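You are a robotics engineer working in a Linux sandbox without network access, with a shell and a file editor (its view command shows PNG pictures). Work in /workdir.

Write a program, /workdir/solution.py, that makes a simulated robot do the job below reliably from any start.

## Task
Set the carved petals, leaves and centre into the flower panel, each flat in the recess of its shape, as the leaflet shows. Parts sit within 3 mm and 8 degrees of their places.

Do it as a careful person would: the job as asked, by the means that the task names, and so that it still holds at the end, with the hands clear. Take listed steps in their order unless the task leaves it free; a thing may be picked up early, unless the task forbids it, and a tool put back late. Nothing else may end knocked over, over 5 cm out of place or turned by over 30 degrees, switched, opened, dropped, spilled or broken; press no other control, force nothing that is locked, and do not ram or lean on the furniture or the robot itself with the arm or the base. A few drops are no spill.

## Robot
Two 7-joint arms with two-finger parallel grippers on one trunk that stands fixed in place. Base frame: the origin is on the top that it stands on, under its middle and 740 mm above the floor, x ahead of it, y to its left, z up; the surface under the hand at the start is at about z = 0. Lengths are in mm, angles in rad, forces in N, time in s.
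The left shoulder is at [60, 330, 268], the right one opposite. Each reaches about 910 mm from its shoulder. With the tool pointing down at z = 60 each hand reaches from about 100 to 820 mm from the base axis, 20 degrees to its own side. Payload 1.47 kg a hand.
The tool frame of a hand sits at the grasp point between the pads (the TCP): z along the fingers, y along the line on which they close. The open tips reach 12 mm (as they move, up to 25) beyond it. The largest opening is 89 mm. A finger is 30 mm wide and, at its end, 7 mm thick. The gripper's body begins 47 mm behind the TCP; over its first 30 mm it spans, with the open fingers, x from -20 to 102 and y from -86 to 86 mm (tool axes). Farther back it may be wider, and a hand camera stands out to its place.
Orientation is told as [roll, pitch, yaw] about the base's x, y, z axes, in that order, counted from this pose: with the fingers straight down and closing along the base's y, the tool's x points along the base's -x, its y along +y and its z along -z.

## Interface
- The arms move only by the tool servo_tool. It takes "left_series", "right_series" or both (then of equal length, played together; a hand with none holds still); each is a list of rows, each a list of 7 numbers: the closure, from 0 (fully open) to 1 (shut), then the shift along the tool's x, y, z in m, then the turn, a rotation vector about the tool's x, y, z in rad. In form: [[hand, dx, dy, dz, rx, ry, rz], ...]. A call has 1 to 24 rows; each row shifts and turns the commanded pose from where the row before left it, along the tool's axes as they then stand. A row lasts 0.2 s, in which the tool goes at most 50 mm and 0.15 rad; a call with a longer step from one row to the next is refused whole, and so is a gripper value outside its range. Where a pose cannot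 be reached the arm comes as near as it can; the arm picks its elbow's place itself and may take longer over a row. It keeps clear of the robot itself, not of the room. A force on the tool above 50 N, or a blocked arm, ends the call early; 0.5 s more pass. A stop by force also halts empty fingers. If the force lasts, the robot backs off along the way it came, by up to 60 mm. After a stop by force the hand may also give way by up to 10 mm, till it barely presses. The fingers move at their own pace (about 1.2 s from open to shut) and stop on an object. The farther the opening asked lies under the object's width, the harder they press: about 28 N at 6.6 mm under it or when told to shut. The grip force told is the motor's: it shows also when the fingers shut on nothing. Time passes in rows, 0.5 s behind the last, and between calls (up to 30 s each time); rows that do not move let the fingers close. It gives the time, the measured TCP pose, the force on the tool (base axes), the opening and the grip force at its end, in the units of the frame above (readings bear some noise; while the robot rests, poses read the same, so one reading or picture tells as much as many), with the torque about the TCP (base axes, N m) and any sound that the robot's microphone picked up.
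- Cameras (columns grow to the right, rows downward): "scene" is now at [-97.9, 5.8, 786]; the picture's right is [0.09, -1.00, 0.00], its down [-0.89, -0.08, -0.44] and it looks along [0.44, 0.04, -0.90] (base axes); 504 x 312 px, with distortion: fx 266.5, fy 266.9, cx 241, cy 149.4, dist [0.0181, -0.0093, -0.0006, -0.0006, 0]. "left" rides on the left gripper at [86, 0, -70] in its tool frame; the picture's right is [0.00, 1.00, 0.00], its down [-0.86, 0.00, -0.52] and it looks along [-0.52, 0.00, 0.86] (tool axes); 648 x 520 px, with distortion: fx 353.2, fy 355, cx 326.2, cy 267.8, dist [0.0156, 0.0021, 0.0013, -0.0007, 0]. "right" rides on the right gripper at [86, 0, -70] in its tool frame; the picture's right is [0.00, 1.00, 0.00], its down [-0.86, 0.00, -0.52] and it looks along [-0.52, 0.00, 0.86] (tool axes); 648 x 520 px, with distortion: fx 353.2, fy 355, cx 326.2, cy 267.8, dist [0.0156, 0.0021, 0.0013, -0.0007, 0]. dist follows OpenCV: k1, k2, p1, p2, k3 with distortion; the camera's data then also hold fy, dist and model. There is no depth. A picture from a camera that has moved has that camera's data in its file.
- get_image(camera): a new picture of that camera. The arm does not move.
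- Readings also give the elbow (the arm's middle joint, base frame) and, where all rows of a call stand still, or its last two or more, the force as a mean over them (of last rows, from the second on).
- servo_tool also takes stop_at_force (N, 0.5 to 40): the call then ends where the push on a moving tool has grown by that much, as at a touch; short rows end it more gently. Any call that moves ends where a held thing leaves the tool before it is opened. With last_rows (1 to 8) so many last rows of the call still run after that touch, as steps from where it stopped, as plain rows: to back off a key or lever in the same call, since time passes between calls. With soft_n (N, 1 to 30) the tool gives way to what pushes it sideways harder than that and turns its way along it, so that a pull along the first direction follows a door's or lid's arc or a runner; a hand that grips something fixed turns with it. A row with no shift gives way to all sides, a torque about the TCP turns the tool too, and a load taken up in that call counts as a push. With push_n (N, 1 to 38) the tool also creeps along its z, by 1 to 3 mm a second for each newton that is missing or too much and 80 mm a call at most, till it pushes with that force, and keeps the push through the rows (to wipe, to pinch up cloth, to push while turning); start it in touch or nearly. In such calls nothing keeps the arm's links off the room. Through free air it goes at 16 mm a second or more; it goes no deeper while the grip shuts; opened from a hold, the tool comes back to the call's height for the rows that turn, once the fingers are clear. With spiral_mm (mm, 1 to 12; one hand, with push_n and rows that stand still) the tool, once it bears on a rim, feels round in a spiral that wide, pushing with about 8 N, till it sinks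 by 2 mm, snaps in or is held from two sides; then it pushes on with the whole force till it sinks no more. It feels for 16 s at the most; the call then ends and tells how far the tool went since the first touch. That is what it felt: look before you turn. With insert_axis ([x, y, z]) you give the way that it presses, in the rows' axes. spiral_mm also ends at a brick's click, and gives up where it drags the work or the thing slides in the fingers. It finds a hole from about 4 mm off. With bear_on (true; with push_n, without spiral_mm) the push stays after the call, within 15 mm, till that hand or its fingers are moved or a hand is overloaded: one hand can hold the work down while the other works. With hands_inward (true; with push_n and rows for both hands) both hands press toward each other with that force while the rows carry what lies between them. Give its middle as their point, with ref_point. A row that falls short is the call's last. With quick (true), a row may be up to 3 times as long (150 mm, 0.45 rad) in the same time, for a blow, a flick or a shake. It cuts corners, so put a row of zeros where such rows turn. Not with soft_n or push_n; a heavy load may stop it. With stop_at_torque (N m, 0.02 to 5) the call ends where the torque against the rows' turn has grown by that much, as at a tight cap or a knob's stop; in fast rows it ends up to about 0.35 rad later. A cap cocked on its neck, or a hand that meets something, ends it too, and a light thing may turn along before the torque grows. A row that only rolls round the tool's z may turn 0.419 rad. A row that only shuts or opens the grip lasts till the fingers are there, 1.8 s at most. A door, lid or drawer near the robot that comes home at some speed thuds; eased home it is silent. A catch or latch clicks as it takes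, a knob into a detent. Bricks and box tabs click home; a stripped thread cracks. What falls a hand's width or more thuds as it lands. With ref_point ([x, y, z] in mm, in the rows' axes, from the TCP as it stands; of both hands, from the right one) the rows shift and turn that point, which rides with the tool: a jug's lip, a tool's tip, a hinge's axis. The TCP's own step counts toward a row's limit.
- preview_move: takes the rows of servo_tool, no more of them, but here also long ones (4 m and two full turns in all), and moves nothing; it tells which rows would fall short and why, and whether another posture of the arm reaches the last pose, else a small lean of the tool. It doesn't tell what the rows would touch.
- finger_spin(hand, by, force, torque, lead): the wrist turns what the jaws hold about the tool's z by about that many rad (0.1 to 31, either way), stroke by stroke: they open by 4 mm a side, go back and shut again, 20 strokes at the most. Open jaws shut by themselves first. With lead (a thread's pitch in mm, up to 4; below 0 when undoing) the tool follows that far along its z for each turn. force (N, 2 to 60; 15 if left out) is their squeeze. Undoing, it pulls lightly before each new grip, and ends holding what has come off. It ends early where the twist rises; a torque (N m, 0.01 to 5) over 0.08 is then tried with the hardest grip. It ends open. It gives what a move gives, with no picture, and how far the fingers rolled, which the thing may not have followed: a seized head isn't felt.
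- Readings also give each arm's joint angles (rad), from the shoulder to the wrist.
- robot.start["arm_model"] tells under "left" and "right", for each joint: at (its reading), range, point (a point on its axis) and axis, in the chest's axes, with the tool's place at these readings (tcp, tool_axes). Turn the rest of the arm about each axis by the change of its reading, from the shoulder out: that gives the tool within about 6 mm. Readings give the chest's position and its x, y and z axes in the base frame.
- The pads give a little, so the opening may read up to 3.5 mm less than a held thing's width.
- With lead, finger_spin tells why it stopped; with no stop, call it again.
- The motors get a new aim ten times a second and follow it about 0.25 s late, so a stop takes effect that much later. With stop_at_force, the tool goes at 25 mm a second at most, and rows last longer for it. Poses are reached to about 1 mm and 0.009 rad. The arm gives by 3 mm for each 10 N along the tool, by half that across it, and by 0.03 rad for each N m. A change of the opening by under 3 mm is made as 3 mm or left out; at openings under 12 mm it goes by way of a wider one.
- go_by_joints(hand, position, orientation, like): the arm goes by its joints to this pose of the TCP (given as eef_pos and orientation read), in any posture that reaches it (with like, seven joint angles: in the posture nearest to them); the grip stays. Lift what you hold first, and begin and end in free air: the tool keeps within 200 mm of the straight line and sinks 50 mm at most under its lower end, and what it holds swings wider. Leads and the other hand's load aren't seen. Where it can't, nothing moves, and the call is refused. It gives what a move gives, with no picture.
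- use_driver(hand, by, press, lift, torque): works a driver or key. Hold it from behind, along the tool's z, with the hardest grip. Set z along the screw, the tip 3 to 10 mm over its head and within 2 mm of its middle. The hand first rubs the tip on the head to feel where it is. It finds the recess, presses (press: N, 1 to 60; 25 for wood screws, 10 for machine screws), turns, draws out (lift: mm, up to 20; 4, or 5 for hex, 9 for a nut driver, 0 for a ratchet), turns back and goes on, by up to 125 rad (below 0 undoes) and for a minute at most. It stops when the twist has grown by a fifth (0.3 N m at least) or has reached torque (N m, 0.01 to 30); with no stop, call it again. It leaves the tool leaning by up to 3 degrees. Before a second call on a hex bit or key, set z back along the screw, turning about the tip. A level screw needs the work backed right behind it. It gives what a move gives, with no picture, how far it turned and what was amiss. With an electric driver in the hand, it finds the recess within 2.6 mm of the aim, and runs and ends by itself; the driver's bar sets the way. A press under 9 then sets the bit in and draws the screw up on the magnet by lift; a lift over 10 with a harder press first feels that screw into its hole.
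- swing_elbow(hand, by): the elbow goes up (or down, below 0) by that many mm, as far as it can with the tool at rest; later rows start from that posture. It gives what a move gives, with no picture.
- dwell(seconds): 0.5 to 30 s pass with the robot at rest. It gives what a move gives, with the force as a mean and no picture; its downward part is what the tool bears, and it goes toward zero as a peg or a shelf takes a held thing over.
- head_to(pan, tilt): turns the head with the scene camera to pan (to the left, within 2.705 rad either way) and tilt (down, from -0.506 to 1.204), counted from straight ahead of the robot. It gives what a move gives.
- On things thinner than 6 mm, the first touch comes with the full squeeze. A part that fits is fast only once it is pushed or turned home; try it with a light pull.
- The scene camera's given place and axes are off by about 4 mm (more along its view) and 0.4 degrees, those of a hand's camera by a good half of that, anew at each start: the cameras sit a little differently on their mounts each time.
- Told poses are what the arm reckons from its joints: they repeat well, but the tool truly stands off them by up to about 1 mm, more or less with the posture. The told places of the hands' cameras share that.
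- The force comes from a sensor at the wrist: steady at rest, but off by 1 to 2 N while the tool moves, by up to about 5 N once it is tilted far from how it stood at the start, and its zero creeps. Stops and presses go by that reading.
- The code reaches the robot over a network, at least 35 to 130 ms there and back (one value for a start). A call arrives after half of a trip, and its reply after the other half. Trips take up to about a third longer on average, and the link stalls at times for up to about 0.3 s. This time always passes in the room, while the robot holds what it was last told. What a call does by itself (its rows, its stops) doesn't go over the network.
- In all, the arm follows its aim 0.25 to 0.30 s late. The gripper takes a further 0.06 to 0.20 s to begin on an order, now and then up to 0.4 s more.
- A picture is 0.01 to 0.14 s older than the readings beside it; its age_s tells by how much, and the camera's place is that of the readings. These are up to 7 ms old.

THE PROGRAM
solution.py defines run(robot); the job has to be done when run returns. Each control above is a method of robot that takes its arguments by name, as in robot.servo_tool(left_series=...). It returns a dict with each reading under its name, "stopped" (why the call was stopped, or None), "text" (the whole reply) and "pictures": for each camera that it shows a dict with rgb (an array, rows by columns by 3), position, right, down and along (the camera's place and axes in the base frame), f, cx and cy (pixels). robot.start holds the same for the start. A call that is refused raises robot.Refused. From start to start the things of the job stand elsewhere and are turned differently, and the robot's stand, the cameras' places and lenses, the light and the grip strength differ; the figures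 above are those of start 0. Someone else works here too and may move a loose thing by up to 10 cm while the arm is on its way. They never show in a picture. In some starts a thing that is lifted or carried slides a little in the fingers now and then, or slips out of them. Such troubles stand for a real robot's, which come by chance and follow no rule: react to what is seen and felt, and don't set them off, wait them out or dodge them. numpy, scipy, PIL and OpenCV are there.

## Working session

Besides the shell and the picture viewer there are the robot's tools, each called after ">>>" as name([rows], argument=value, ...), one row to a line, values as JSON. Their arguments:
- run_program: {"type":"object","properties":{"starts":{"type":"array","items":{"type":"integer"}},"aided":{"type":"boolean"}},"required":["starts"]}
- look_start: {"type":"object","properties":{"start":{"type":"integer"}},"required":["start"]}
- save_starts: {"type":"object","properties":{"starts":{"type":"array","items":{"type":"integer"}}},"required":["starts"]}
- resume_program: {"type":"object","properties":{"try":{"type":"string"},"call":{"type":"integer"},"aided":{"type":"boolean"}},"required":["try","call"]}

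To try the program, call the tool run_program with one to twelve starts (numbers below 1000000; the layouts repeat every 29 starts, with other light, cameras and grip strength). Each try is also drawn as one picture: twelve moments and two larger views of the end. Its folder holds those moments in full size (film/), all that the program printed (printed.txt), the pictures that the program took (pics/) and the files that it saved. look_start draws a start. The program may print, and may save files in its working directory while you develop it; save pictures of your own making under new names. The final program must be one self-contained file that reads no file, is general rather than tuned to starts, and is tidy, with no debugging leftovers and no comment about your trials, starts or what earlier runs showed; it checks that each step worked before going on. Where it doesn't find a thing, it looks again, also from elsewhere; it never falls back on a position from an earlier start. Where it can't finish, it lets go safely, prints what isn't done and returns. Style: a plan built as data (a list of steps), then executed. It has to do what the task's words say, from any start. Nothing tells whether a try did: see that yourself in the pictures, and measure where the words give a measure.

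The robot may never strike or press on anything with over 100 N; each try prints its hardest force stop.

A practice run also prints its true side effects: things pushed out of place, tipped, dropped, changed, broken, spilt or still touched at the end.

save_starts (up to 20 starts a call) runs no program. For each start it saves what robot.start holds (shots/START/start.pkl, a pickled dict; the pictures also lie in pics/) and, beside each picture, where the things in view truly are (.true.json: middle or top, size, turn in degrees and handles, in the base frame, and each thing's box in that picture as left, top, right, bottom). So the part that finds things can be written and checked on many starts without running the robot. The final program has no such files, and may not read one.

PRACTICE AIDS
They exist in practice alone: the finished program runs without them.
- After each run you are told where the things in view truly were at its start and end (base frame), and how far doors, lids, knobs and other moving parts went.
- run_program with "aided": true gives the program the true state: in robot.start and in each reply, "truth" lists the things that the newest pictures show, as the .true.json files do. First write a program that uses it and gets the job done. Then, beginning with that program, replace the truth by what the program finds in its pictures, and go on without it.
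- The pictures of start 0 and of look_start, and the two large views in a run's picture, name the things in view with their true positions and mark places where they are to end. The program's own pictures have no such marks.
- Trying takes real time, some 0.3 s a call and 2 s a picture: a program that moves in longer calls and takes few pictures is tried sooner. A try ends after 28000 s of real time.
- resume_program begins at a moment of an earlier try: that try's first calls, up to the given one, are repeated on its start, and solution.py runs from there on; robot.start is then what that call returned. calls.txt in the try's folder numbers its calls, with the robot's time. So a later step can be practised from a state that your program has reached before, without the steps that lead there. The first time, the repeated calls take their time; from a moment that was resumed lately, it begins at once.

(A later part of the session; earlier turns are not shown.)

View /workdir/dev/o.png

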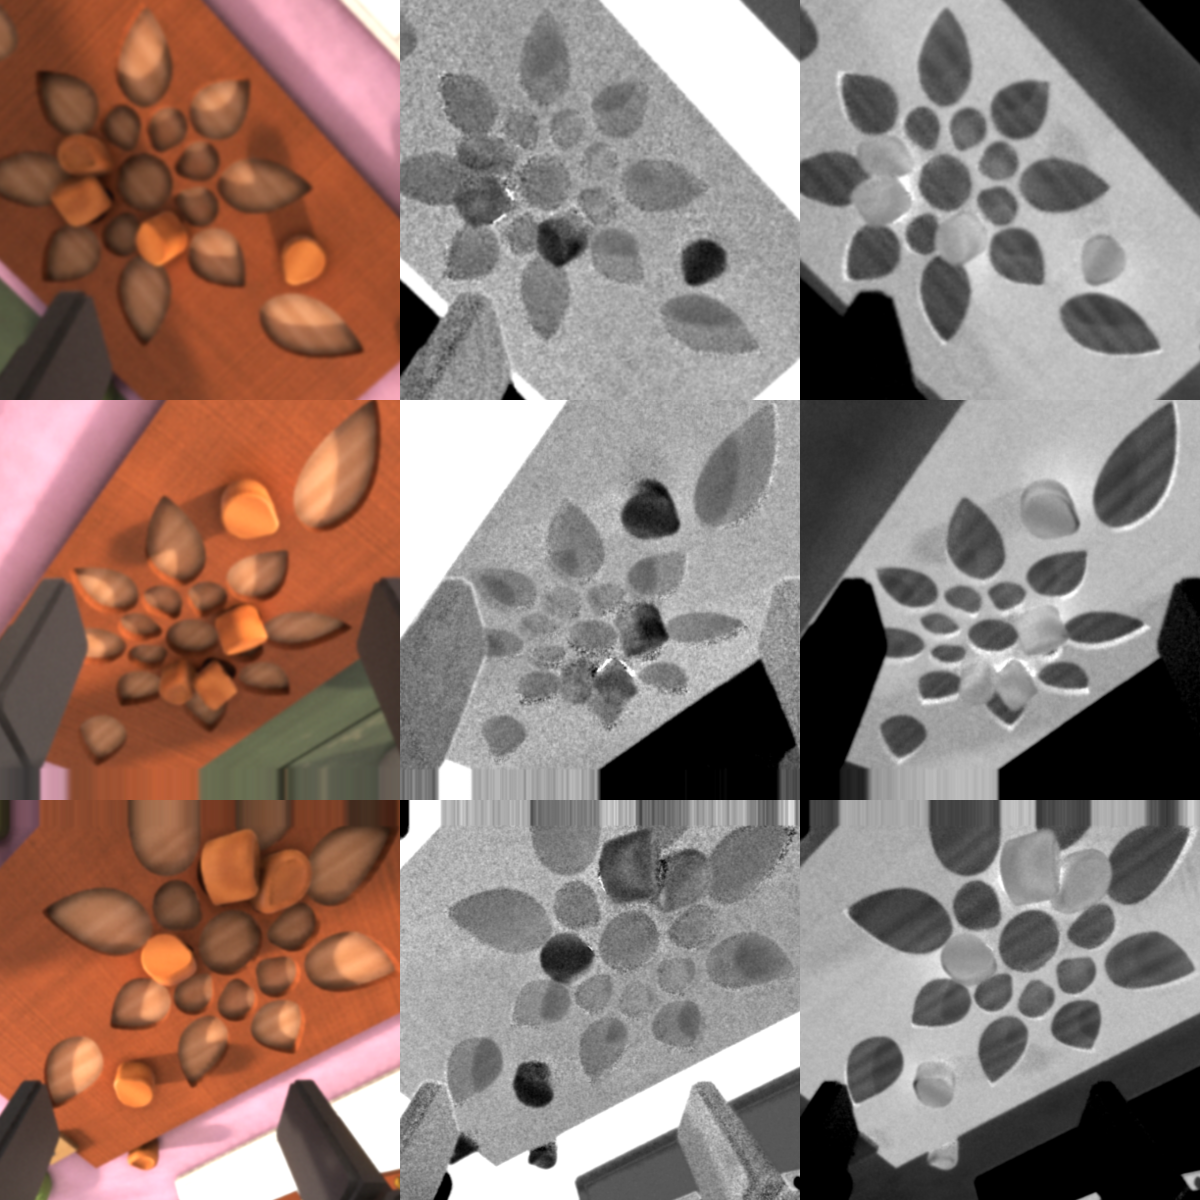

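```bash
cd /workdir && wc -l src/*.py && cat src/a_base.py src/b_vision.py
```

```text
  200 src/a_base.py
  255 src/b_vision.py
   77 src/c_panel.py
   91 src/d_room.py
  205 src/e_arm.py
  269 src/f_plan.py
  314 src/g_job.py
 1411 total
"""Sets the carved petals, leaves and centre into the flower panel, in the leaflet's order.

Lengths are in mm, angles in rad. A pose is a 4 x 4 matrix. A part's own frame lies in the middle
of its foot, with x along its length (outward, once it is set) and z up.
"""
from collections import namedtuple
from dataclasses import dataclass
from functools import cached_property
from itertools import chain, islice, product

import cv2
import numpy as np
from scipy import ndimage
from scipy.spatial.transform import Rotation

UP = np.array([0.0, 0.0, 1.0])


class Trouble(Exception):
    """A step did not work out."""


class Dropped(Trouble):
    """The held part has left the fingers."""


# ---------------------------------------------------------------- poses

def turn(axis, angle):
    """Poses turned about x (0), y (1) or z (2); the angle may be an array."""
    angle = np.asarray(angle, float)
    pose = np.tile(np.eye(4), angle.shape + (1, 1))
    i, j = (axis + 1) % 3, (axis + 2) % 3
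    pose[..., i, i] = pose[..., j, j] = np.cos(angle)
    pose[..., j, i], pose[..., i, j] = np.sin(angle), -np.sin(angle)
    return pose


def shift(x=0.0, y=0.0, z=0.0):
    """Shifted poses; the lengths may be arrays."""
    offset = np.stack(np.broadcast_arrays(x, y, z), -1)
    pose = np.tile(np.eye(4), offset.shape[:-1] + (1, 1))
    pose[..., :3, 3] = offset
    return pose


def upright(x, y, z, yaw):
    return shift(x, y, z) @ turn(2, yaw)


def nudged(pose, step):
    """The pose shifted by step[:3] and turned about its own origin by step[3:], in outer axes."""
    new = pose.copy()
    new[:3, :3] = Rotation.from_rotvec(step[3:]).as_matrix() @ pose[:3, :3]
    new[:3, 3] += step[:3]
    return new


def difference(start, end):
    """The step that nudges start into end."""
    rotation = Rotation.from_matrix(end[:3, :3] @ start[:3, :3].T)
    return np.r_[end[:3, 3] - start[:3, 3], rotation.as_rotvec()]


def apply(pose, points):
    return points @ np.swapaxes(pose[..., :3, :3], -1, -2) + pose[..., None, :3, 3]


def yaw_of(pose):
    return np.arctan2(pose[..., 1, 0], pose[..., 0, 0])


def tilt_of(pose):
    return np.arccos(np.clip(pose[..., 2, 2], -1, 1))


def wrap(angle):
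    return (angle + np.pi) % (2 * np.pi) - np.pi


def unit(vectors):
    return vectors / np.maximum(np.linalg.norm(vectors, axis=-1, keepdims=True), 1e-9)


def gap(one, other):
    """The distance between two poses, seen from above."""
    return np.linalg.norm(one[..., :2, 3] - other[..., :2, 3], axis=-1)


def box(xs, ys, zs):
    return np.array([(x, y, z) for x in xs for y in ys for z in zs], float)


def at_height(outline, z):
    return np.c_[outline, np.full(len(outline), z)]


def outward(outline):
    """The outward normals of an outline that runs counterclockwise."""
    along = np.roll(outline, -1, 0) - np.roll(outline, 1, 0)
    return unit(np.c_[along[:, 1], -along[:, 0]])


# ---------------------------------------------------------------- the parts and the panel

def mirrored(half):
    return np.r_[half, (half * [1, -1])[-2:0:-1]]


def petal_outline(length, width, blunt=0.6, sharp=0.975):
    s = np.linspace(1, 0, 25)
    s = (1 - np.cos(np.pi * s)) / 4 + s * s / 2
    widest = blunt / (blunt + sharp)
    half = (s / widest) ** blunt * ((1 - s) / (1 - widest)) ** sharp * width / 2
    return mirrored(np.c_[(s - 0.5) * length, half])


def drop_outline(length, width, tip_radius):
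    radius = width / 2
    corner = np.arccos((tip_radius - radius) / (length - radius - tip_radius))
    a, b = np.linspace(0, corner, 11), np.linspace(corner, np.pi, 5)
    blunt = np.c_[length / 2 + radius * (np.cos(a) - 1), radius * np.sin(a)]
    tip = np.c_[tip_radius * (np.cos(b) + 1) - length / 2, tip_radius * np.sin(b)]
    return mirrored(np.r_[blunt, np.linspace(blunt[-1], tip[0], 5)[1:-1], tip])


def disc_outline(diameter):
    a = np.arange(32) * np.pi / 16
    return np.c_[np.cos(a), np.sin(a)] * diameter / 2


@dataclass(frozen=True, eq=False)
class Shape:
    """A kind of part: a straight prism with a rounded shoulder."""
    name: str
    outline: np.ndarray
    shoulder: float
    height: float
    crown: float
    colour: tuple

    @cached_property
    def points(self):
        """The corners of its hull."""
        size = np.ptp(self.outline, axis=0)
        rings = [(0.3, 0.0), (0.0, 0.6), (0.0, self.shoulder),
                 (0.3 * self.crown, 0.3 * self.shoulder + 0.7 * self.height), (self.crown, self.height)]
        return np.concatenate([at_height(self.outline * (1 - 2 * inset / size), z) for inset, z in rings])

    @property
    def middle(self):
        return np.array([[0.0, 0.0, self.height / 2]])


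# Colours are log(red / green), log(blue / green).
ROUND = Shape("round petal", drop_outline(26.5, 23.1, 5.4), 16.5, 20.6, 3.5, (0.60, -0.61))
LONG = Shape("long petal", petal_outline(56.7, 32.2), 12.9, 16.2, 6.0, (0.24, -0.36))
SHORT = Shape("short petal", petal_outline(42.6, 32.2), 12.9, 16.2, 5.6, (0.35, -0.92))
LEAF = Shape("leaf", petal_outline(68.8, 36.2), 12.7, 16.2, 5.8, (-0.10, -0.63))
CENTRE = Shape("centre", disc_outline(33.3), 27.5, 31.2, 5.5, (0.35, -0.21))
SHAPES = (ROUND, LONG, SHORT, LEAF, CENTRE)
MAT, TABLE, PALE, PANEL_WOOD = (0.34, 0.11), (-0.02, -0.28), (0.06, -0.07), (0.67, -0.52)

PANEL_HALF = np.array([96.0, 186.0])
PANEL_TOP, RECESS_FLOOR, RECESS_PLAY = 18.0, 12.2, 0.3
CLAMPS = [box((x - 11.5, x + 11.5), (y - 14.5, y + 14.5), (0, 28)) for x in (-54, 54) for y in (-191, 191)]

Recess = namedtuple("Recess", "shape pose")


def ring_of(shape, count, first, pose):
    return [Recess(shape, turn(2, first + 2 * np.pi * k / count) @ pose) for k in range(count)]


# The places of the parts in the panel's frame, whose y runs along the panel's length.
RECESSES = (ring_of(ROUND, 8, np.pi / 8, shift(33.4, 0, RECESS_FLOOR))
            + ring_of(LONG, 4, np.pi / 4, shift(71.5, 0, RECESS_FLOOR))
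            + ring_of(SHORT, 4, 0, shift(64.4, 0, RECESS_FLOOR))
            + ring_of(LEAF, 2, 0, upright(-11.9, 134.3, RECESS_FLOOR, 1.988))
            + ring_of(CENTRE, 1, 0, shift(0, 0, RECESS_FLOOR)))


# ---------------------------------------------------------------- the gripper

FULL_OPENING = 88.8
FINGER_HALF_WIDTH = 15.0


def fingertip(opening):
    """How far the fingertips reach beyond the TCP."""
    return np.interp(opening, [0, 18, 26.7, 36, 44.8, 62, 88.8], [24.6, 25.6, 25.4, 24.6, 23.7, 20.5, 12.3])


def finger_hulls(opening):
    """Convex pieces that hold both fingers and their links, in the tool's frame."""
    tip, pad, wide = fingertip(opening), opening / 2, (-FINGER_HALF_WIDTH, FINGER_HALF_WIDTH)
    one = [box(wide, (pad, pad + 7), (tip, tip - 18)),
           box(wide, (pad, pad + 13), (tip - 18, tip - 42)),
           np.r_[box((-13, 13), (pad + 3, pad + 23), (tip - 40,)), box((-16, 16), (10, 56), (-52,))]]
    return one + [piece * [1, -1, 1] for piece in one]


# ---------------------------------------------------------------- pictures

def rigid(axes, origin):
    """The pose whose x, y and z axes come nearest to the given ones."""
    left, _, right = np.linalg.svd(np.array(axes, float).T)
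    pose = shift(*origin)
    pose[:3, :3] = left @ right
    return pose


def camera_pose(picture):
    return rigid([picture["right"], picture["down"], picture["along"]], picture["position"])


class Camera:
    """A hand camera: where it sits on the tool, and its colour cast."""

    def __init__(self, mount):
        self.told_mount = self.mount = mount
        self.cast = np.zeros(2)


class View:
    """One picture of a hand camera."""

    def __init__(self, picture, camera, opening):
        self.camera, self.opening = camera, opening
        self.tool = camera_pose(picture) @ np.linalg.inv(camera.told_mount)
        self.lens = np.array([[picture["f"], 0, picture["cx"]],
                              [0, picture.get("fy", picture["f"]), picture["cy"]], [0, 0, 1]])
        self.distortion = np.array(picture.get("dist", np.zeros(5)), float)
        # The camera sharpens brightness and blurs colour; give both the same softness.
        ycc = cv2.cvtColor(np.asarray(picture["rgb"], np.float32), cv2.COLOR_RGB2YCrCb)
        ycc[..., 0] = cv2.GaussianBlur(ycc[..., 0], (0, 0), 1.2)
        ycc[..., 1:] = cv2.GaussianBlur(ycc[..., 1:], (0, 0), 0.6)
        self.rgb = np.maximum(cv2.cvtColor(ycc, cv2.COLOR_YCrCb2RGB), 0) + 3
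        self.size = self.rgb.shape[:2]

    @property
    def pose(self):
        return self.tool @ self.camera.mount

    @property
    def eye(self):
        return self.pose[:3, 3]

    def project(self, points):
        pose = self.pose
        local = (points - pose[:3, 3]) @ pose[:3, :3]
        depth = np.maximum(local[..., 2], 1e-3)
        x, y = np.clip(local[..., 0] / depth, -4, 4), np.clip(local[..., 1] / depth, -4, 4)
        k1, k2, p1, p2, k3 = self.distortion
        r2 = np.minimum(x * x + y * y, 4)
        radial = 1 + r2 * (k1 + r2 * (k2 + r2 * k3))
        bent = np.stack([x * radial + 2 * p1 * x * y + p2 * (r2 + 2 * x * x),
                         y * radial + 2 * p2 * x * y + p1 * (r2 + 2 * y * y)], -1)
        return bent * np.diag(self.lens)[:2] + self.lens[:2, 2]

    def locate(self, pixel, z):
        """The point at height z that a pixel shows."""
        x, y = cv2.undistortPoints(np.reshape(pixel, (1, 1, 2)).astype(float), self.lens, self.distortion)[0, 0]
        ray = self.pose[:3, :3] @ [x, y, 1]
        return self.eye + ray * (z - self.eye[2]) / min(ray[2], -1e-3)

    def covered(self, hulls, margin=0):
        """The pixels that convex bodies cover, widened by a margin."""
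        mask = np.zeros(self.size, np.uint8)
        for points in hulls:
            corners = cv2.convexHull(np.round(self.project(points) * 16).astype(np.int32))
            cv2.fillConvexPoly(mask, corners, 1, shift=4)
        return grown(mask, margin)

    def fingers(self, margin):
        return self.covered([apply(self.tool, piece) for piece in finger_hulls(self.opening)], margin)

    def pick(self, image, pixels, outside):
        """The image's values at the nearest pixels."""
        column, row = np.moveaxis(np.round(pixels).astype(int), -1, 0)
        inside = (column >= 0) & (column < self.size[1]) & (row >= 0) & (row < self.size[0])
        return np.where(inside, image[row * inside, column * inside], outside)

    def colour(self, rgb):
        logs = np.log(rgb)
        return logs[..., ::2] - logs[..., 1:2] - self.camera.cast.astype(np.float32)

    def unlike(self, *colours):
        """For each of the colours, how far every pixel is from it."""
        own = self.colour(self.rgb)
        return np.array([np.hypot(own[..., 0] - u, own[..., 1] - v) for u, v in colours])


def grown(mask, pixels):
    """A mask widened (or, below 0, narrowed) by so many pixels."""
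    disc = cv2.getStructuringElement(cv2.MORPH_ELLIPSE, (2 * abs(pixels) + 1,) * 2)
    return (cv2.dilate if pixels > 0 else cv2.erode)(mask.astype(np.uint8), disc) > 0


def blobs(mask, least):
    """The connected regions of a mask that have at least so many pixels."""
    count, labels, stats, _ = cv2.connectedComponentsWithStats(mask.astype(np.uint8), connectivity=4)
    return [labels == i for i in range(1, count) if stats[i, cv2.CC_STAT_AREA] >= least]


def measure_cast(views):
    """Sets a camera's colour cast from how it shows the mat and the table."""
    camera = views[0].camera
    for _ in range(3):
        colours = np.concatenate([view.colour(view.rgb[::4, ::4][view.rgb[::4, ::4].max(-1) < 245])
                                  for view in views])
        errors = [colours - known for known in (MAT, TABLE)]
        errors = [error[np.linalg.norm(error, axis=1) < 0.17] for error in errors]
        errors = [np.median(error, axis=0) for error in errors if len(error) > 500]
        if errors:
            camera.cast = camera.cast + np.mean(errors, axis=0)


def edge_offsets(view, pixels, normals, reach):
    """Finds the border between two colours along each normal, within so many pixels.

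    Gives the offsets, how clear each border is, and the colours on its inner side. Each pixel is
    split into shares of both colours, so that shading does not shift the border.
    """
    steps = np.arange(-reach - 2.5, reach + 2.6, 0.5)
    at = (pixels[:, None] + normals[:, None] * steps[:, None]).astype(np.float32)
    profile = cv2.remap(view.rgb, at[..., 0], at[..., 1], cv2.INTER_LINEAR, borderMode=cv2.BORDER_REPLICATE)
    profile = profile.astype(float)
    sides = np.stack([profile[:, :3].mean(1), profile[:, -3:].mean(1)], 1)
    tie = 0.01 * np.linalg.norm(sides, axis=2).prod(1)[:, None, None]
    gram = sides @ sides.transpose(0, 2, 1) + tie + np.eye(2)
    shares = np.linalg.solve(gram, sides @ profile.transpose(0, 2, 1) + tie)
    outer = np.clip(shares[:, 1] / np.maximum(shares.sum(1), 0.2), -0.2, 1.2)
    slope = outer[:, 4:] - outer[:, :-4]
    peak, best = slope.max(1), slope.argmax(1)
    weight = np.maximum(slope - 0.5 * peak[:, None], 0) * (abs(np.arange(slope.shape[1]) - best[:, None]) < 6)
    offsets = weight @ steps[2:-2] / np.maximum(weight.sum(1), 1e-9)
    contrast = np.log(sides[:, 0] / sides[:, 1])
    contrast = np.linalg.norm(contrast - 0.8 * contrast.mean(1, keepdims=True), axis=1)
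    clear = np.clip(contrast / 0.15, 0, 1) * (peak > 0.3) * (abs(offsets) < reach + 0.5)
    return offsets, clear, view.colour(sides[:, 0])


def settle(misses, weights, start, leeway, tolerance):
    """Robust least squares: misses far over the tolerance count little; the unknowns stay about 0 by their leeway."""
    x = start
    for _ in range(3):
        miss = misses(x)
        slopes = np.stack([misses(x + 1e-5 * axis) - miss for axis in np.eye(len(x))]) / 1e-5
        pull = slopes * weights / (1 + (miss / tolerance) ** 2)
        x = x - np.linalg.solve(pull @ slopes.T + np.diag(leeway ** -2.0), pull @ miss + x / leeway ** 2)
    return x


# ---------------------------------------------------------------- finding the parts

Fit = namedtuple("Fit", "pose agreement seen")
LYING = np.array([15, 15, 0.7, 0.003, 0.003, 0.6])


def silhouette(view, shape, pose, count=100):
    """Evenly spread points of a part (in its own frame) on its outline in a view, and the normals there."""
    points = shape.points
    pixels = view.project(apply(pose, points))
    order = cv2.convexHull(pixels.astype(np.float32), returnPoints=False).ravel()
    order = np.r_[order, order[0]]
    run = np.r_[0, np.cumsum(np.linalg.norm(np.diff(pixels[order], axis=0), axis=1))]
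    spread = np.arange(count) * run[-1] / count
    rim = np.stack([np.interp(spread, run, column) for column in points[order].T], 1)
    return rim, outward(view.project(apply(pose, rim)))


def fit_part(views, shape, guess, leeway, reaches=(5, 3, 2, 2), hidden=None):
    """Fits a part's outline to its edges in the views.

    The leeway tells how far the pose may lie from the guess (x, y, z and the turns about them).
    The result's agreement is the share of the outline in sight that lies on an edge of the part.
    """
    hidden = hidden or [view.fingers(4) for view in views]
    step, agreement, seen = np.zeros(6), 0.0, 0.0
    for reach in reaches:
        edges, in_sight = [], 0
        for view, mask in zip(views, hidden):
            rim, normals = silhouette(view, shape, nudged(guess, step))
            pixels = view.project(apply(nudged(guess, step), rim))
            offsets, clear, colours = edge_offsets(view, pixels, normals, reach)
            free = ~view.pick(mask, pixels, True) & ~view.pick(mask, pixels + 3 * normals, True)
            weights = free * clear * (np.linalg.norm(colours - shape.colour, axis=1) < 0.4)
            edges.append((view, rim, normals, pixels + normals * offsets[:, None], weights))
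            in_sight += free.sum()

        def misses(x):
            pose = nudged(guess, x)
            return np.concatenate([((view.project(apply(pose, rim)) - found) * normals).sum(1)
                                   for view, rim, normals, found, _ in edges])

        weights = np.concatenate([edge[-1] for edge in edges])
        step = settle(misses, weights, step, leeway, 0.3 * reach)
        agreement = ((abs(misses(step)) < 0.9) & (weights > 0.2)).sum() / max(in_sight, 1)
        seen = in_sight / len(weights)
    return Fit(nudged(guess, step), agreement, seen)


def overlap(view, shape, pose, blob, hidden):
    """Intersection over union of a part's outline with a blob."""
    body = view.covered([apply(pose, shape.points)]) & ~hidden
    return (body & blob).sum() / max((body | blob).sum(), 1)


def part_masks(view):
    """For each kind of part, the pixels that may show it."""
    unlike = view.unlike(*[shape.colour for shape in SHAPES], MAT, TABLE, PALE)
    parts, backdrop = unlike[:len(SHAPES)], unlike[len(SHAPES):].min(0)
    nearest = parts.min(0)
    return {shape: grown(grown((own < backdrop) & (own < nearest + 0.1) & (own < 0.45), -2), 2)
            for shape, own in zip(SHAPES, parts)}


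def standard_form(pixels):
    """The convex hull of pixels, centred and scaled to an area of 1000, with its former middle and area."""
    hull = cv2.convexHull(pixels.astype(np.float32))
    moments = cv2.moments(hull)
    area = max(moments["m00"], 1e-6)
    middle = np.array([moments["m10"], moments["m01"]]) / area
    return ((hull - middle) * np.sqrt(1000 / area)).astype(np.float32), middle, area


def match_blob(view, shape, blob, z):
    """Upright poses in which a part would look like a blob, the likeliest first."""
    form, middle, area = standard_form(cv2.findNonZero(grown(blob, 1).astype(np.uint8)))
    x, y, _ = view.locate(middle, z + shape.height / 2)
    scores, poses = [], []
    for yaw in np.arange(1 if shape is CENTRE else 24) * np.pi / 12:
        own_form, own_middle, own_area = standard_form(view.project(apply(upright(x, y, z, yaw), shape.points)))
        scores.append(cv2.intersectConvexConvex(form, own_form)[0] * (0.55 < area / own_area < 1.7))
        poses.append(upright(*view.locate(2 * middle - own_middle, z + shape.height / 2)[:2], z, yaw))
    scores = np.array(scores)
    peaks = np.flatnonzero((scores >= np.roll(scores, 1)) & (scores >= np.roll(scores, -1)) & (scores > 780))
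    return [poses[i] for i in peaks[np.argsort(-scores[peaks])][:3]]


Sighting = namedtuple("Sighting", "shape pose score view")


def sight_parts(view, hidden, z=0.0, shapes=SHAPES):
    """The parts that a view shows standing on a surface at height z."""
    sightings, masks = [], part_masks(view)
    for shape in shapes:
        for blob in blobs(masks[shape] & ~hidden, 120):
            fits = [fit_part([view], shape, pose, LYING, hidden=[hidden]) for pose in match_blob(view, shape, blob, z)]
            scores = [fit.agreement * overlap(view, shape, fit.pose, grown(blob, 1), hidden) * (fit.seen > 0.5)
                      for fit in fits]
            if max(scores, default=0) > 0.5:
                sightings.append(Sighting(shape, fits[np.argmax(scores)].pose, max(scores), view))
    return sightings
```

```bash
cd /workdir && cat src/c_panel.py src/d_room.py src/e_arm.py
```

```text
# ---------------------------------------------------------------- finding the panel

def panel_hulls(panel):
    slab = box((-PANEL_HALF[0], PANEL_HALF[0]), (-PANEL_HALF[1], PANEL_HALF[1]), (0, PANEL_TOP))
    return [apply(panel, piece) for piece in [slab] + CLAMPS]


def locate_panel(views):
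    """The panel's rough pose, from the patch of its colour and size in a top view; None if there is none."""
    cell = 3.0
    grid = np.stack(np.meshgrid(np.arange(0, 800, cell), np.arange(-800, 800, cell), [PANEL_TOP], indexing="ij"), -1)
    grid = grid[:, :, 0]
    votes = np.zeros(grid.shape[:2])
    for view in views:
        unlike = view.unlike(PANEL_WOOD, MAT, TABLE, PALE)
        wooden = np.where(unlike[0] < np.minimum(unlike[1:].min(0), 0.3), 1.0, -1.0)
        votes += view.pick(wooden * ~view.fingers(12), view.project(grid), 0)
    solid = grown(grown(ndimage.binary_fill_holes(votes > 0), -8), 8)
    best, least = None, 30.0
    for blob in blobs(solid, 3000):
        corners = cv2.boxPoints(cv2.minAreaRect(grid[blob][:, :2].astype(np.float32)))
        short, long = sorted([corners[1] - corners[0], corners[2] - corners[1]], key=np.linalg.norm)
        misfit = abs(np.linalg.norm([short, long], axis=1) - 2 * PANEL_HALF).max()
        if misfit < least:
            best, least = upright(*corners.mean(0), 0, np.arctan(-long[0] / long[1])), misfit
    return best


def recess_edges(view, panel, recesses, hidden, reach):
    """Where a view shows the borders of the recesses' pale floors.

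    Gives points in the panel's frame, the normals there, the pixels found and their weights.
    """
    rims = np.concatenate([apply(recess.pose, at_height(recess.shape.outline, 0)) for recess in recesses])
    normals = np.concatenate([at_height(outward(recess.shape.outline), 0) @ recess.pose[:3, :3].T
                              for recess in recesses])
    rims += RECESS_PLAY * normals
    wall_in_sight = ((apply(panel, rims) - view.eye) * (normals @ panel[:3, :3].T)).sum(1) > 0
    rims[:, 2] = np.where(wall_in_sight, RECESS_FLOOR, PANEL_TOP)
    pixels = view.project(apply(panel, rims))
    along = unit(view.project(apply(panel, rims + 0.1 * np.cross(UP, normals))) - pixels)
    normals = np.c_[-along[:, 1], along[:, 0]]
    offsets, clear, colours = edge_offsets(view, pixels, normals, reach)
    paler = colours[:, 0] < PANEL_WOOD[0] - 0.1
    return rims, normals, pixels + normals * offsets[:, None], clear * paler * ~view.pick(hidden, pixels, True)


def fit_panel(views, guess):
    """Fits the panel's pose and the cameras' mounts to the empty recesses.

    Gives the pose and the share of the borders in sight that agree with it.
    """
    cameras = list(dict.fromkeys(view.camera for view in views))
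    hidden = [view.fingers(12) for view in views]
    leeway = np.r_[10, 10, 0.05, np.tile([4, 4, 4, 0.008, 0.008, 0.008], len(cameras)), np.full(3 * len(views), 0.1)]

    def placed(x):
        for camera, step in zip(cameras, x[3:3 + 6 * len(cameras)].reshape(-1, 6)):
            camera.mount = nudged(camera.told_mount, step)
        return nudged(guess, [x[0], x[1], 0, 0, 0, x[2]])

    def misses(x):
        panel, sways = placed(x), x[-3 * len(views):].reshape(-1, 3)
        return np.concatenate([((view.project(apply(panel, rims) + sway) - found) * normals).sum(1)
                               for view, sway, (rims, normals, found, _) in zip(views, sways, edges)])

    x = np.zeros(len(leeway))
    for reach in (8, 6, 4, 3, 2, 2):
        panel, sways = placed(x), x[-3 * len(views):].reshape(-1, 3)
        edges = [recess_edges(view, shift(*sway) @ panel, RECESSES, mask, reach)
                 for view, sway, mask in zip(views, sways, hidden)]
        weights = np.concatenate([edge[-1] for edge in edges])
        x = settle(misses, 0.1 * weights, x, leeway, 0.3 * reach)
    agreement = np.mean(abs(misses(x))[weights > 0.2] < 0.7) if (weights > 0.2).sum() > 300 else 0.0
    return placed(x), agreement


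# ---------------------------------------------------------------- what stands in the way

# Convex bodies are kept as their extents along these directions.
FACETS = np.r_[at_height(disc_outline(2), 0), unit(at_height(disc_outline(2)[::2], 1)), [UP, -UP]]


class Solid:
    """A convex body, given by points in its own frame."""

    def __init__(self, pose, points):
        self.inverse, self.extents = np.linalg.inv(pose), (points @ FACETS.T).max(0)
        hull = apply(pose, points)
        self.low, self.high = hull.min(0), hull.max(0)

    def lower(self, spare, points, radii):
        """Lowers the room that spheres have to spare to what this body leaves them, if that is little."""
        near = np.arange(len(points))
        for axis in (1, 0, 2):
            values, margins = points[near, axis], radii[near] + 15
            near = near[(values > self.low[axis] - margins) & (values < self.high[axis] + margins)]
        if len(near):
            own = (apply(self.inverse, points[near]) @ FACETS.T - self.extents).max(-1)
            spare[near] = np.minimum(spare[near], own - radii[near])


# The robot's upright parts, as (x, y, radius, height).
MAST = (0.0, 0.0, 50.0, 900.0)


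def base_posts(shoulder):
    x, y, z = shoulder
    return [(x, y, 64.0, 14.0), (x, y, 50.0, 150.0), (x, y, 55.0, z + 40)]


def ground_pixels(view, known):
    """The pixels that show the bare mat or table, or one of the known low things."""
    mat, table, pale, *wood = view.unlike(MAT, TABLE, PALE, *[shape.colour for shape in SHAPES])
    bare = (np.minimum(mat, table) < np.minimum(pale, np.min(wood, 0))) & ((mat < 0.25) | (table < 0.2))
    ground = cv2.blur((bare | view.covered(known, 3)).astype(np.float32), (5, 5)) > 0.45
    ground = ~np.any([np.zeros_like(ground)] + blobs(grown(grown(~ground, -4), 4), 300), 0)
    return np.any([np.zeros_like(ground)] + blobs(ground, 2500), 0)


class Room:
    """The space that unknown things may fill: whatever no camera has looked through."""

    CORNER, CELL, COUNT = np.array([-120.0, -900.0, 4.0]), np.array([5.0, 5.0, 8.0]), (192, 361, 35)

    def __init__(self, views, known, posts):
        post_hulls = [np.r_[at_height(disc_outline(2 * radius + 16) + [x, y], 0),
                            at_height(disc_outline(2 * radius + 16) + [x, y], min(height, 300))]
                      for x, y, radius, height in posts]
        shown = []
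        for view in views:
            facing = [hull for hull in post_hulls if ((hull - view.eye) @ view.pose[:3, 2]).min() > 10]
            blind = view.fingers(12) | view.covered(facing)
            shown.append(np.where(blind, 0, np.where(ground_pixels(view, known), 1, 2)).astype(np.uint8))
        floor = np.moveaxis(np.indices(self.COUNT[:2]), 0, -1).reshape(-1, 2) * self.CELL[:2] + self.CORNER[:2]
        self.filled = np.zeros(self.COUNT, bool)
        below = np.zeros(self.COUNT[:2], bool)
        for level in range(self.COUNT[2]):
            points = at_height(floor, self.CORNER[2] + level * self.CELL[2])
            sights = np.array([view.pick(image, view.project(points), 0) for view, image in zip(views, shown)])
            free, covered = ((sights == code).any(0).reshape(below.shape) for code in (1, 2))
            filled = grown(grown(~free & (covered | below), -1), 1)
            if level == 0:
                # Things overhang only where their footprint has a notch, as a folded card does.
                footprint = grown(grown(filled, 20), -20) | filled
            below = filled & footprint & (grown(below, 1) | (level == 0))
            self.filled[..., level] = below
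        self.distance = ndimage.distance_transform_edt(
            np.pad(~self.filled, ((0, 0), (0, 0), (0, 14)), constant_values=True), self.CELL).astype(np.float32)

    def spare(self, points, radii, posts, solids):
        """How far spheres stay from the table, the robot's trunk, the unknown things and the given solids."""
        radii = np.broadcast_to(radii, points.shape[:-1])
        cells = np.moveaxis((points - self.CORNER) / self.CELL, -1, 0)
        distances = ndimage.map_coordinates(self.distance, cells, order=1, mode="nearest") - 4
        distances = np.minimum(distances, points[..., 2])
        for x, y, radius, height in posts:
            beside = np.sqrt((points[..., 0] - x) ** 2 + (points[..., 1] - y) ** 2) - radius
            distances = np.minimum(distances, np.maximum(beside, points[..., 2] - height))
        spare = distances - radii
        low = points[..., 2] - radii < max(solid.high[2] for solid in solids) + 15
        points, radii, least = points[low], radii[low], spare[low]
        for solid in solids:
            solid.lower(least, points, radii)
        spare[low] = least
        return spare


# ---------------------------------------------------------------- the arms

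DOWN = np.diag([-1.0, 1.0, -1.0, 1.0])
UPPER_ARM, FOREARM, FOREARM_BEND = 297.7, 351.2, 0.2225
WRIST_BACK, WRIST_ASIDE = 247.0, 76.0
REACH = (140.0, 625.0)
EASY_TWIST, MOST_TWIST = 2.4, 2.85


def hand_spheres():
    """Spheres round the gripper, the camera and the wrist, in the tool's frame.

    Gives their places, how these shift with the pads and with the fingertips, and radii that include a margin.
    """
    pieces = [(box(np.linspace(-15, 15, 7), (0, 7), (0, -4, -10, -17)), 1, 1, 1.0),
              (box((-15, 0, 15), (0, 13), (-21,)), 1, 1, 1.5),
              (box((-15, 0, 15), (0, 13), (-30, -42)), 1, 1, 2.5),
              (box((-18, 18), (24,), (-44,)), 1, 1, 5.0),
              (box((-20, 20), (42,), (-52, -80)), 1, 0, 6.0),
              (box((60, 102), (0, 45), (-52, -85)), 0, 0, 6.0),
              (box((0,), (18,), (-95,)), 0, 0, 46.0),
              (box((0,), (0,), (-135, -175, -215, -250)), 0, 0, 54.0)]
    spheres = [(point * [1, side, 1], [0, side * pad, 0], [0, 0, tip], radius)
               for points, pad, tip, radius in pieces for point in points for side in (1, -1)]
    return [np.array(column) for column in zip(*spheres)]


HAND, WITH_PAD, WITH_TIP, HAND_RADII = hand_spheres()


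def split_turn(pose):
    """The tool's yaw, and its lean from straight down as a rotation vector in the yawed frame."""
    rotation = Rotation.from_matrix((pose @ DOWN)[:3, :3])
    yaw = 2 * np.arctan2(*rotation.as_quat()[2:])
    return yaw, (Rotation.from_rotvec(-yaw * UP) * rotation).as_rotvec()


def line(start, end, pace=10.0):
    """Poses along the straight way from start to end, both included."""
    step = difference(start, end)
    count = int(np.ceil(max(np.linalg.norm(step[:3]), 200 * np.linalg.norm(step[3:])) / pace)) + 1
    return np.array([nudged(start, step * share) for share in np.linspace(0, 1, max(count, 2))])


def paced(path, stride):
    """The poses that successive rows reach along a path, starting and ending gently."""
    steps = np.array([difference(a, b) for a, b in zip(path, path[1:])])
    rows = np.maximum(np.linalg.norm(steps[:, :3], axis=1) / stride, np.linalg.norm(steps[:, 3:], axis=1) / 0.135)
    run = np.r_[0, np.cumsum(rows + 1e-9)]
    shares = np.ones(int(np.ceil(run[-1] + 1)) if run[-1] > 0.5 else 1)
    shares[[0, -1]] = 0.5
    marks = np.interp(np.cumsum(shares) / shares.sum() * run[-1], run, np.arange(len(run)))
    index = np.minimum(marks.astype(int), len(steps) - 1)
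    return [nudged(path[i], steps[i] * (mark - i)) for i, mark in zip(index, marks)]


class Arm:
    """One arm: its readings, what it can reach, and its moves."""

    def __init__(self, robot, side):
        self.robot, self.side, self.reading = robot, side, robot.start
        self.model = robot.start["arm_model"][side]
        self.shoulder = np.add(self.model["point"][1], robot.start["chest position"])
        self.aim = self.pose
        self.asked = self.opening
        picture = robot.start["pictures"].get(side) or robot.get_image(camera=side)["pictures"][side]
        self.camera = Camera(np.linalg.inv(self.pose) @ camera_pose(picture))

    @property
    def pose(self):
        pose = shift(*self.reading[self.side + "_eef_pos"])
        pose[:3, :3] = Rotation.from_euler("xyz", self.reading[self.side + "_orientation"]).as_matrix()
        return pose @ DOWN

    @property
    def opening(self):
        return self.reading[self.side + "_gripper_width"]

    @property
    def twist(self):
        """The last joint's angle about the tool's z."""
        sense = np.dot(self.model["axis"][6], self.model["tool_axes"][2])
        return self.reading[self.side + "_joint angles"][6] * np.sign(sense)

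    def yaw_for(self, point, twist):
        """About the yaw at which the last joint stands at that angle, with the tool at a point."""
        return np.arctan2(*(point - self.shoulder)[1::-1]) + np.pi - twist

    def posture(self, poses):
        """With the elbow up: whether the poses are in easy reach, the last joint's angle, the wrist and the elbow."""
        along = poses[:, :3, 2]
        head = poses[:, :3, 3] - WRIST_BACK * along - self.shoulder
        aside = unit(head * [1, 1, 0])
        for _ in range(8):
            wrist = head - WRIST_ASIDE * aside
            span, ahead = np.linalg.norm(wrist, axis=1), unit(wrist * [1, 1, 0])
            corner = np.arccos(np.clip((span ** 2 + FOREARM ** 2 - UPPER_ARM ** 2) / (2 * span * FOREARM), -1, 1))
            slope = (np.arcsin(wrist[:, 2] / span) - corner)[:, None]
            forearm = ahead * np.cos(slope - FOREARM_BEND) + UP * np.sin(slope - FOREARM_BEND)
            bend = (forearm * along).sum(1)
            aside = unit(forearm - bend[:, None] * along)
        elbow = wrist - FOREARM * (ahead * np.cos(slope) + UP * np.sin(slope))
        twist = np.arctan2((np.cross(aside, poses[:, :3, 0]) * along).sum(1), (aside * poses[:, :3, 0]).sum(1))
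        easy = ((span > REACH[0]) & (span < REACH[1]) & (abs(bend) < 0.95) & ((aside * ahead).sum(1) > -0.2)
                & (ahead[:, 0] > -0.75) & (np.hypot(wrist[:, 0], wrist[:, 1]) > 90)
                & (np.linalg.norm(head - WRIST_ASIDE * aside - wrist, axis=1) < 3))
        return easy, twist, wrist + self.shoulder, elbow + self.shoulder

    def sweep(self, start, end, bulge=0.0, haste=0.0, erect=False):
        """Poses from start to end that turn the tool the way round that the last joint allows.

        The way bulges to its left by so many mm. With haste (from -1 to 1) the tool turns late or
        early. If erect, it points straight down on the middle of the way.
        """
        (yaw0, lean0), (yaw1, lean1) = split_turn(start), split_turn(end)
        twists = self.posture(np.array([start, end]))[1]
        rough0, rough1 = self.yaw_for(start[:3, 3], twists[0]), self.yaw_for(end[:3, 3], twists[1])
        yawing = rough1 + wrap(yaw1 - rough1) - rough0 - wrap(yaw0 - rough0)
        leaning = np.linalg.norm([lean0, lean1]) * 2.5 if erect else np.linalg.norm(lean1 - lean0)
        way = end[:3, 3] - start[:3, 3]
        size = max(np.linalg.norm(way) + abs(bulge), 150 * abs(yawing), 200 * leaning)
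        shares = np.linspace(0, 1, int(size * (1 + abs(haste) / 2) / 12) + 2)[:, None]
        hump = 4 * shares * (1 - shares)
        places = start[:3, 3] + shares * way + hump * bulge * unit(np.cross(UP, way))
        turned = shares + haste * hump / 4
        leans = (lean0 + turned * (lean1 - lean0)) * (1 - erect * hump)
        poses = upright(*places.T, yaw0 + yawing * turned[:, 0])
        poses[:, :3, :3] = poses[:, :3, :3] @ Rotation.from_rotvec(leans).as_matrix()
        return poses @ DOWN

    def rows(self, poses):
        closure = float(np.clip(1 - self.asked / FULL_OPENING, 0, 1))
        steps = [difference(np.eye(4), np.linalg.inv(a) @ b) for a, b in zip([self.aim, *poses], poses)]
        return [[closure, *map(float, step[:3] / 1000), *map(float, step[3:])] for step in steps]

    def would_reach(self, legs):
        """Asks the robot whether the arm can follow these legs from where it is."""
        spare_rows = (24 - len(legs)) / sum(len(leg) for leg in legs)
        poses = [leg[round(i)] for leg in legs
                 for i in np.linspace(0, len(leg) - 1, 2 + int(spare_rows * len(leg)))[1:]]
        try:
            return "fall short" not in self.robot.preview_move(**{self.side + "_series": self.rows(poses)})["text"]
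        except self.robot.Refused:
            return False

    def play(self, poses, **options):
        """Moves through the poses, one row each; gives the reason if the move was stopped."""
        for first in range(0, len(poses), 24):
            batch = poses[first:first + 24]
            try:
                self.reading = self.robot.servo_tool(**{self.side + "_series": self.rows(batch)}, **options)
            except self.robot.Refused as refusal:
                raise Trouble(f"a move of the {self.side} hand was refused: {refusal}") from refusal
            stopped = self.reading["stopped"]
            if stopped and "on the row's line" in stopped:
                way = np.concatenate([line(a, b, 0.2) for a, b in zip([self.aim, *batch], batch)])
                self.aim = way[np.linalg.norm(way[:, :3, 3] - self.pose[:3, 3], axis=1).argmin()]
            elif stopped or "push_n" in options:
                self.aim = self.pose
            else:
                self.aim = batch[-1]
            if stopped and "left the tool" in stopped:
                raise Dropped(f"a part slipped out of the {self.side} hand")
            if stopped:
                return stopped
        return None

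    def follow(self, legs, stride=45.0):
        """Moves freely along the legs and makes sure that the tool arrives."""
        stopped = self.play([pose for leg in legs for pose in paced(leg, stride)])
        if stopped:
            raise Trouble(f"the {self.side} hand {stopped}")
        if self.astray():
            self.play([self.aim] * 3)
        if self.astray():
            self.aim = self.pose
            raise Trouble(f"the {self.side} hand did not arrive")

    def astray(self):
        miss = difference(self.aim, self.pose)
        return np.linalg.norm(miss[:3]) > 3 or np.linalg.norm(miss[3:]) > 0.03

    def go(self, pose, stride=25.0):
        self.follow([line(self.aim, pose)], stride)

    def lift(self, height):
        self.go(shift(z=height) @ self.aim)

    def feel_to(self, pose, force):
        """Moves slowly to the pose, or till the tool meets that force; tells whether it was stopped."""
        return bool(self.play(list(line(self.aim, pose, 4.0)[1:]), stop_at_force=force))

    def set_opening(self, opening):
        self.asked = opening
        self.play([self.aim])

    def look(self):
        return View(self.robot.get_image(camera=self.side)["pictures"][self.side], self.camera, self.opening)

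    def looking(self, eye, yaw, slant=0.0):
        """The tool pose that puts the camera at a point, looking down, or slanted back over the fingers."""
        level = upright(*eye, yaw) @ turn(1, -slant) @ rigid([[0, 1, 0], [1, 0, 0], -UP], (0, 0, 0))
        return level @ np.linalg.inv(self.camera.mount)
```

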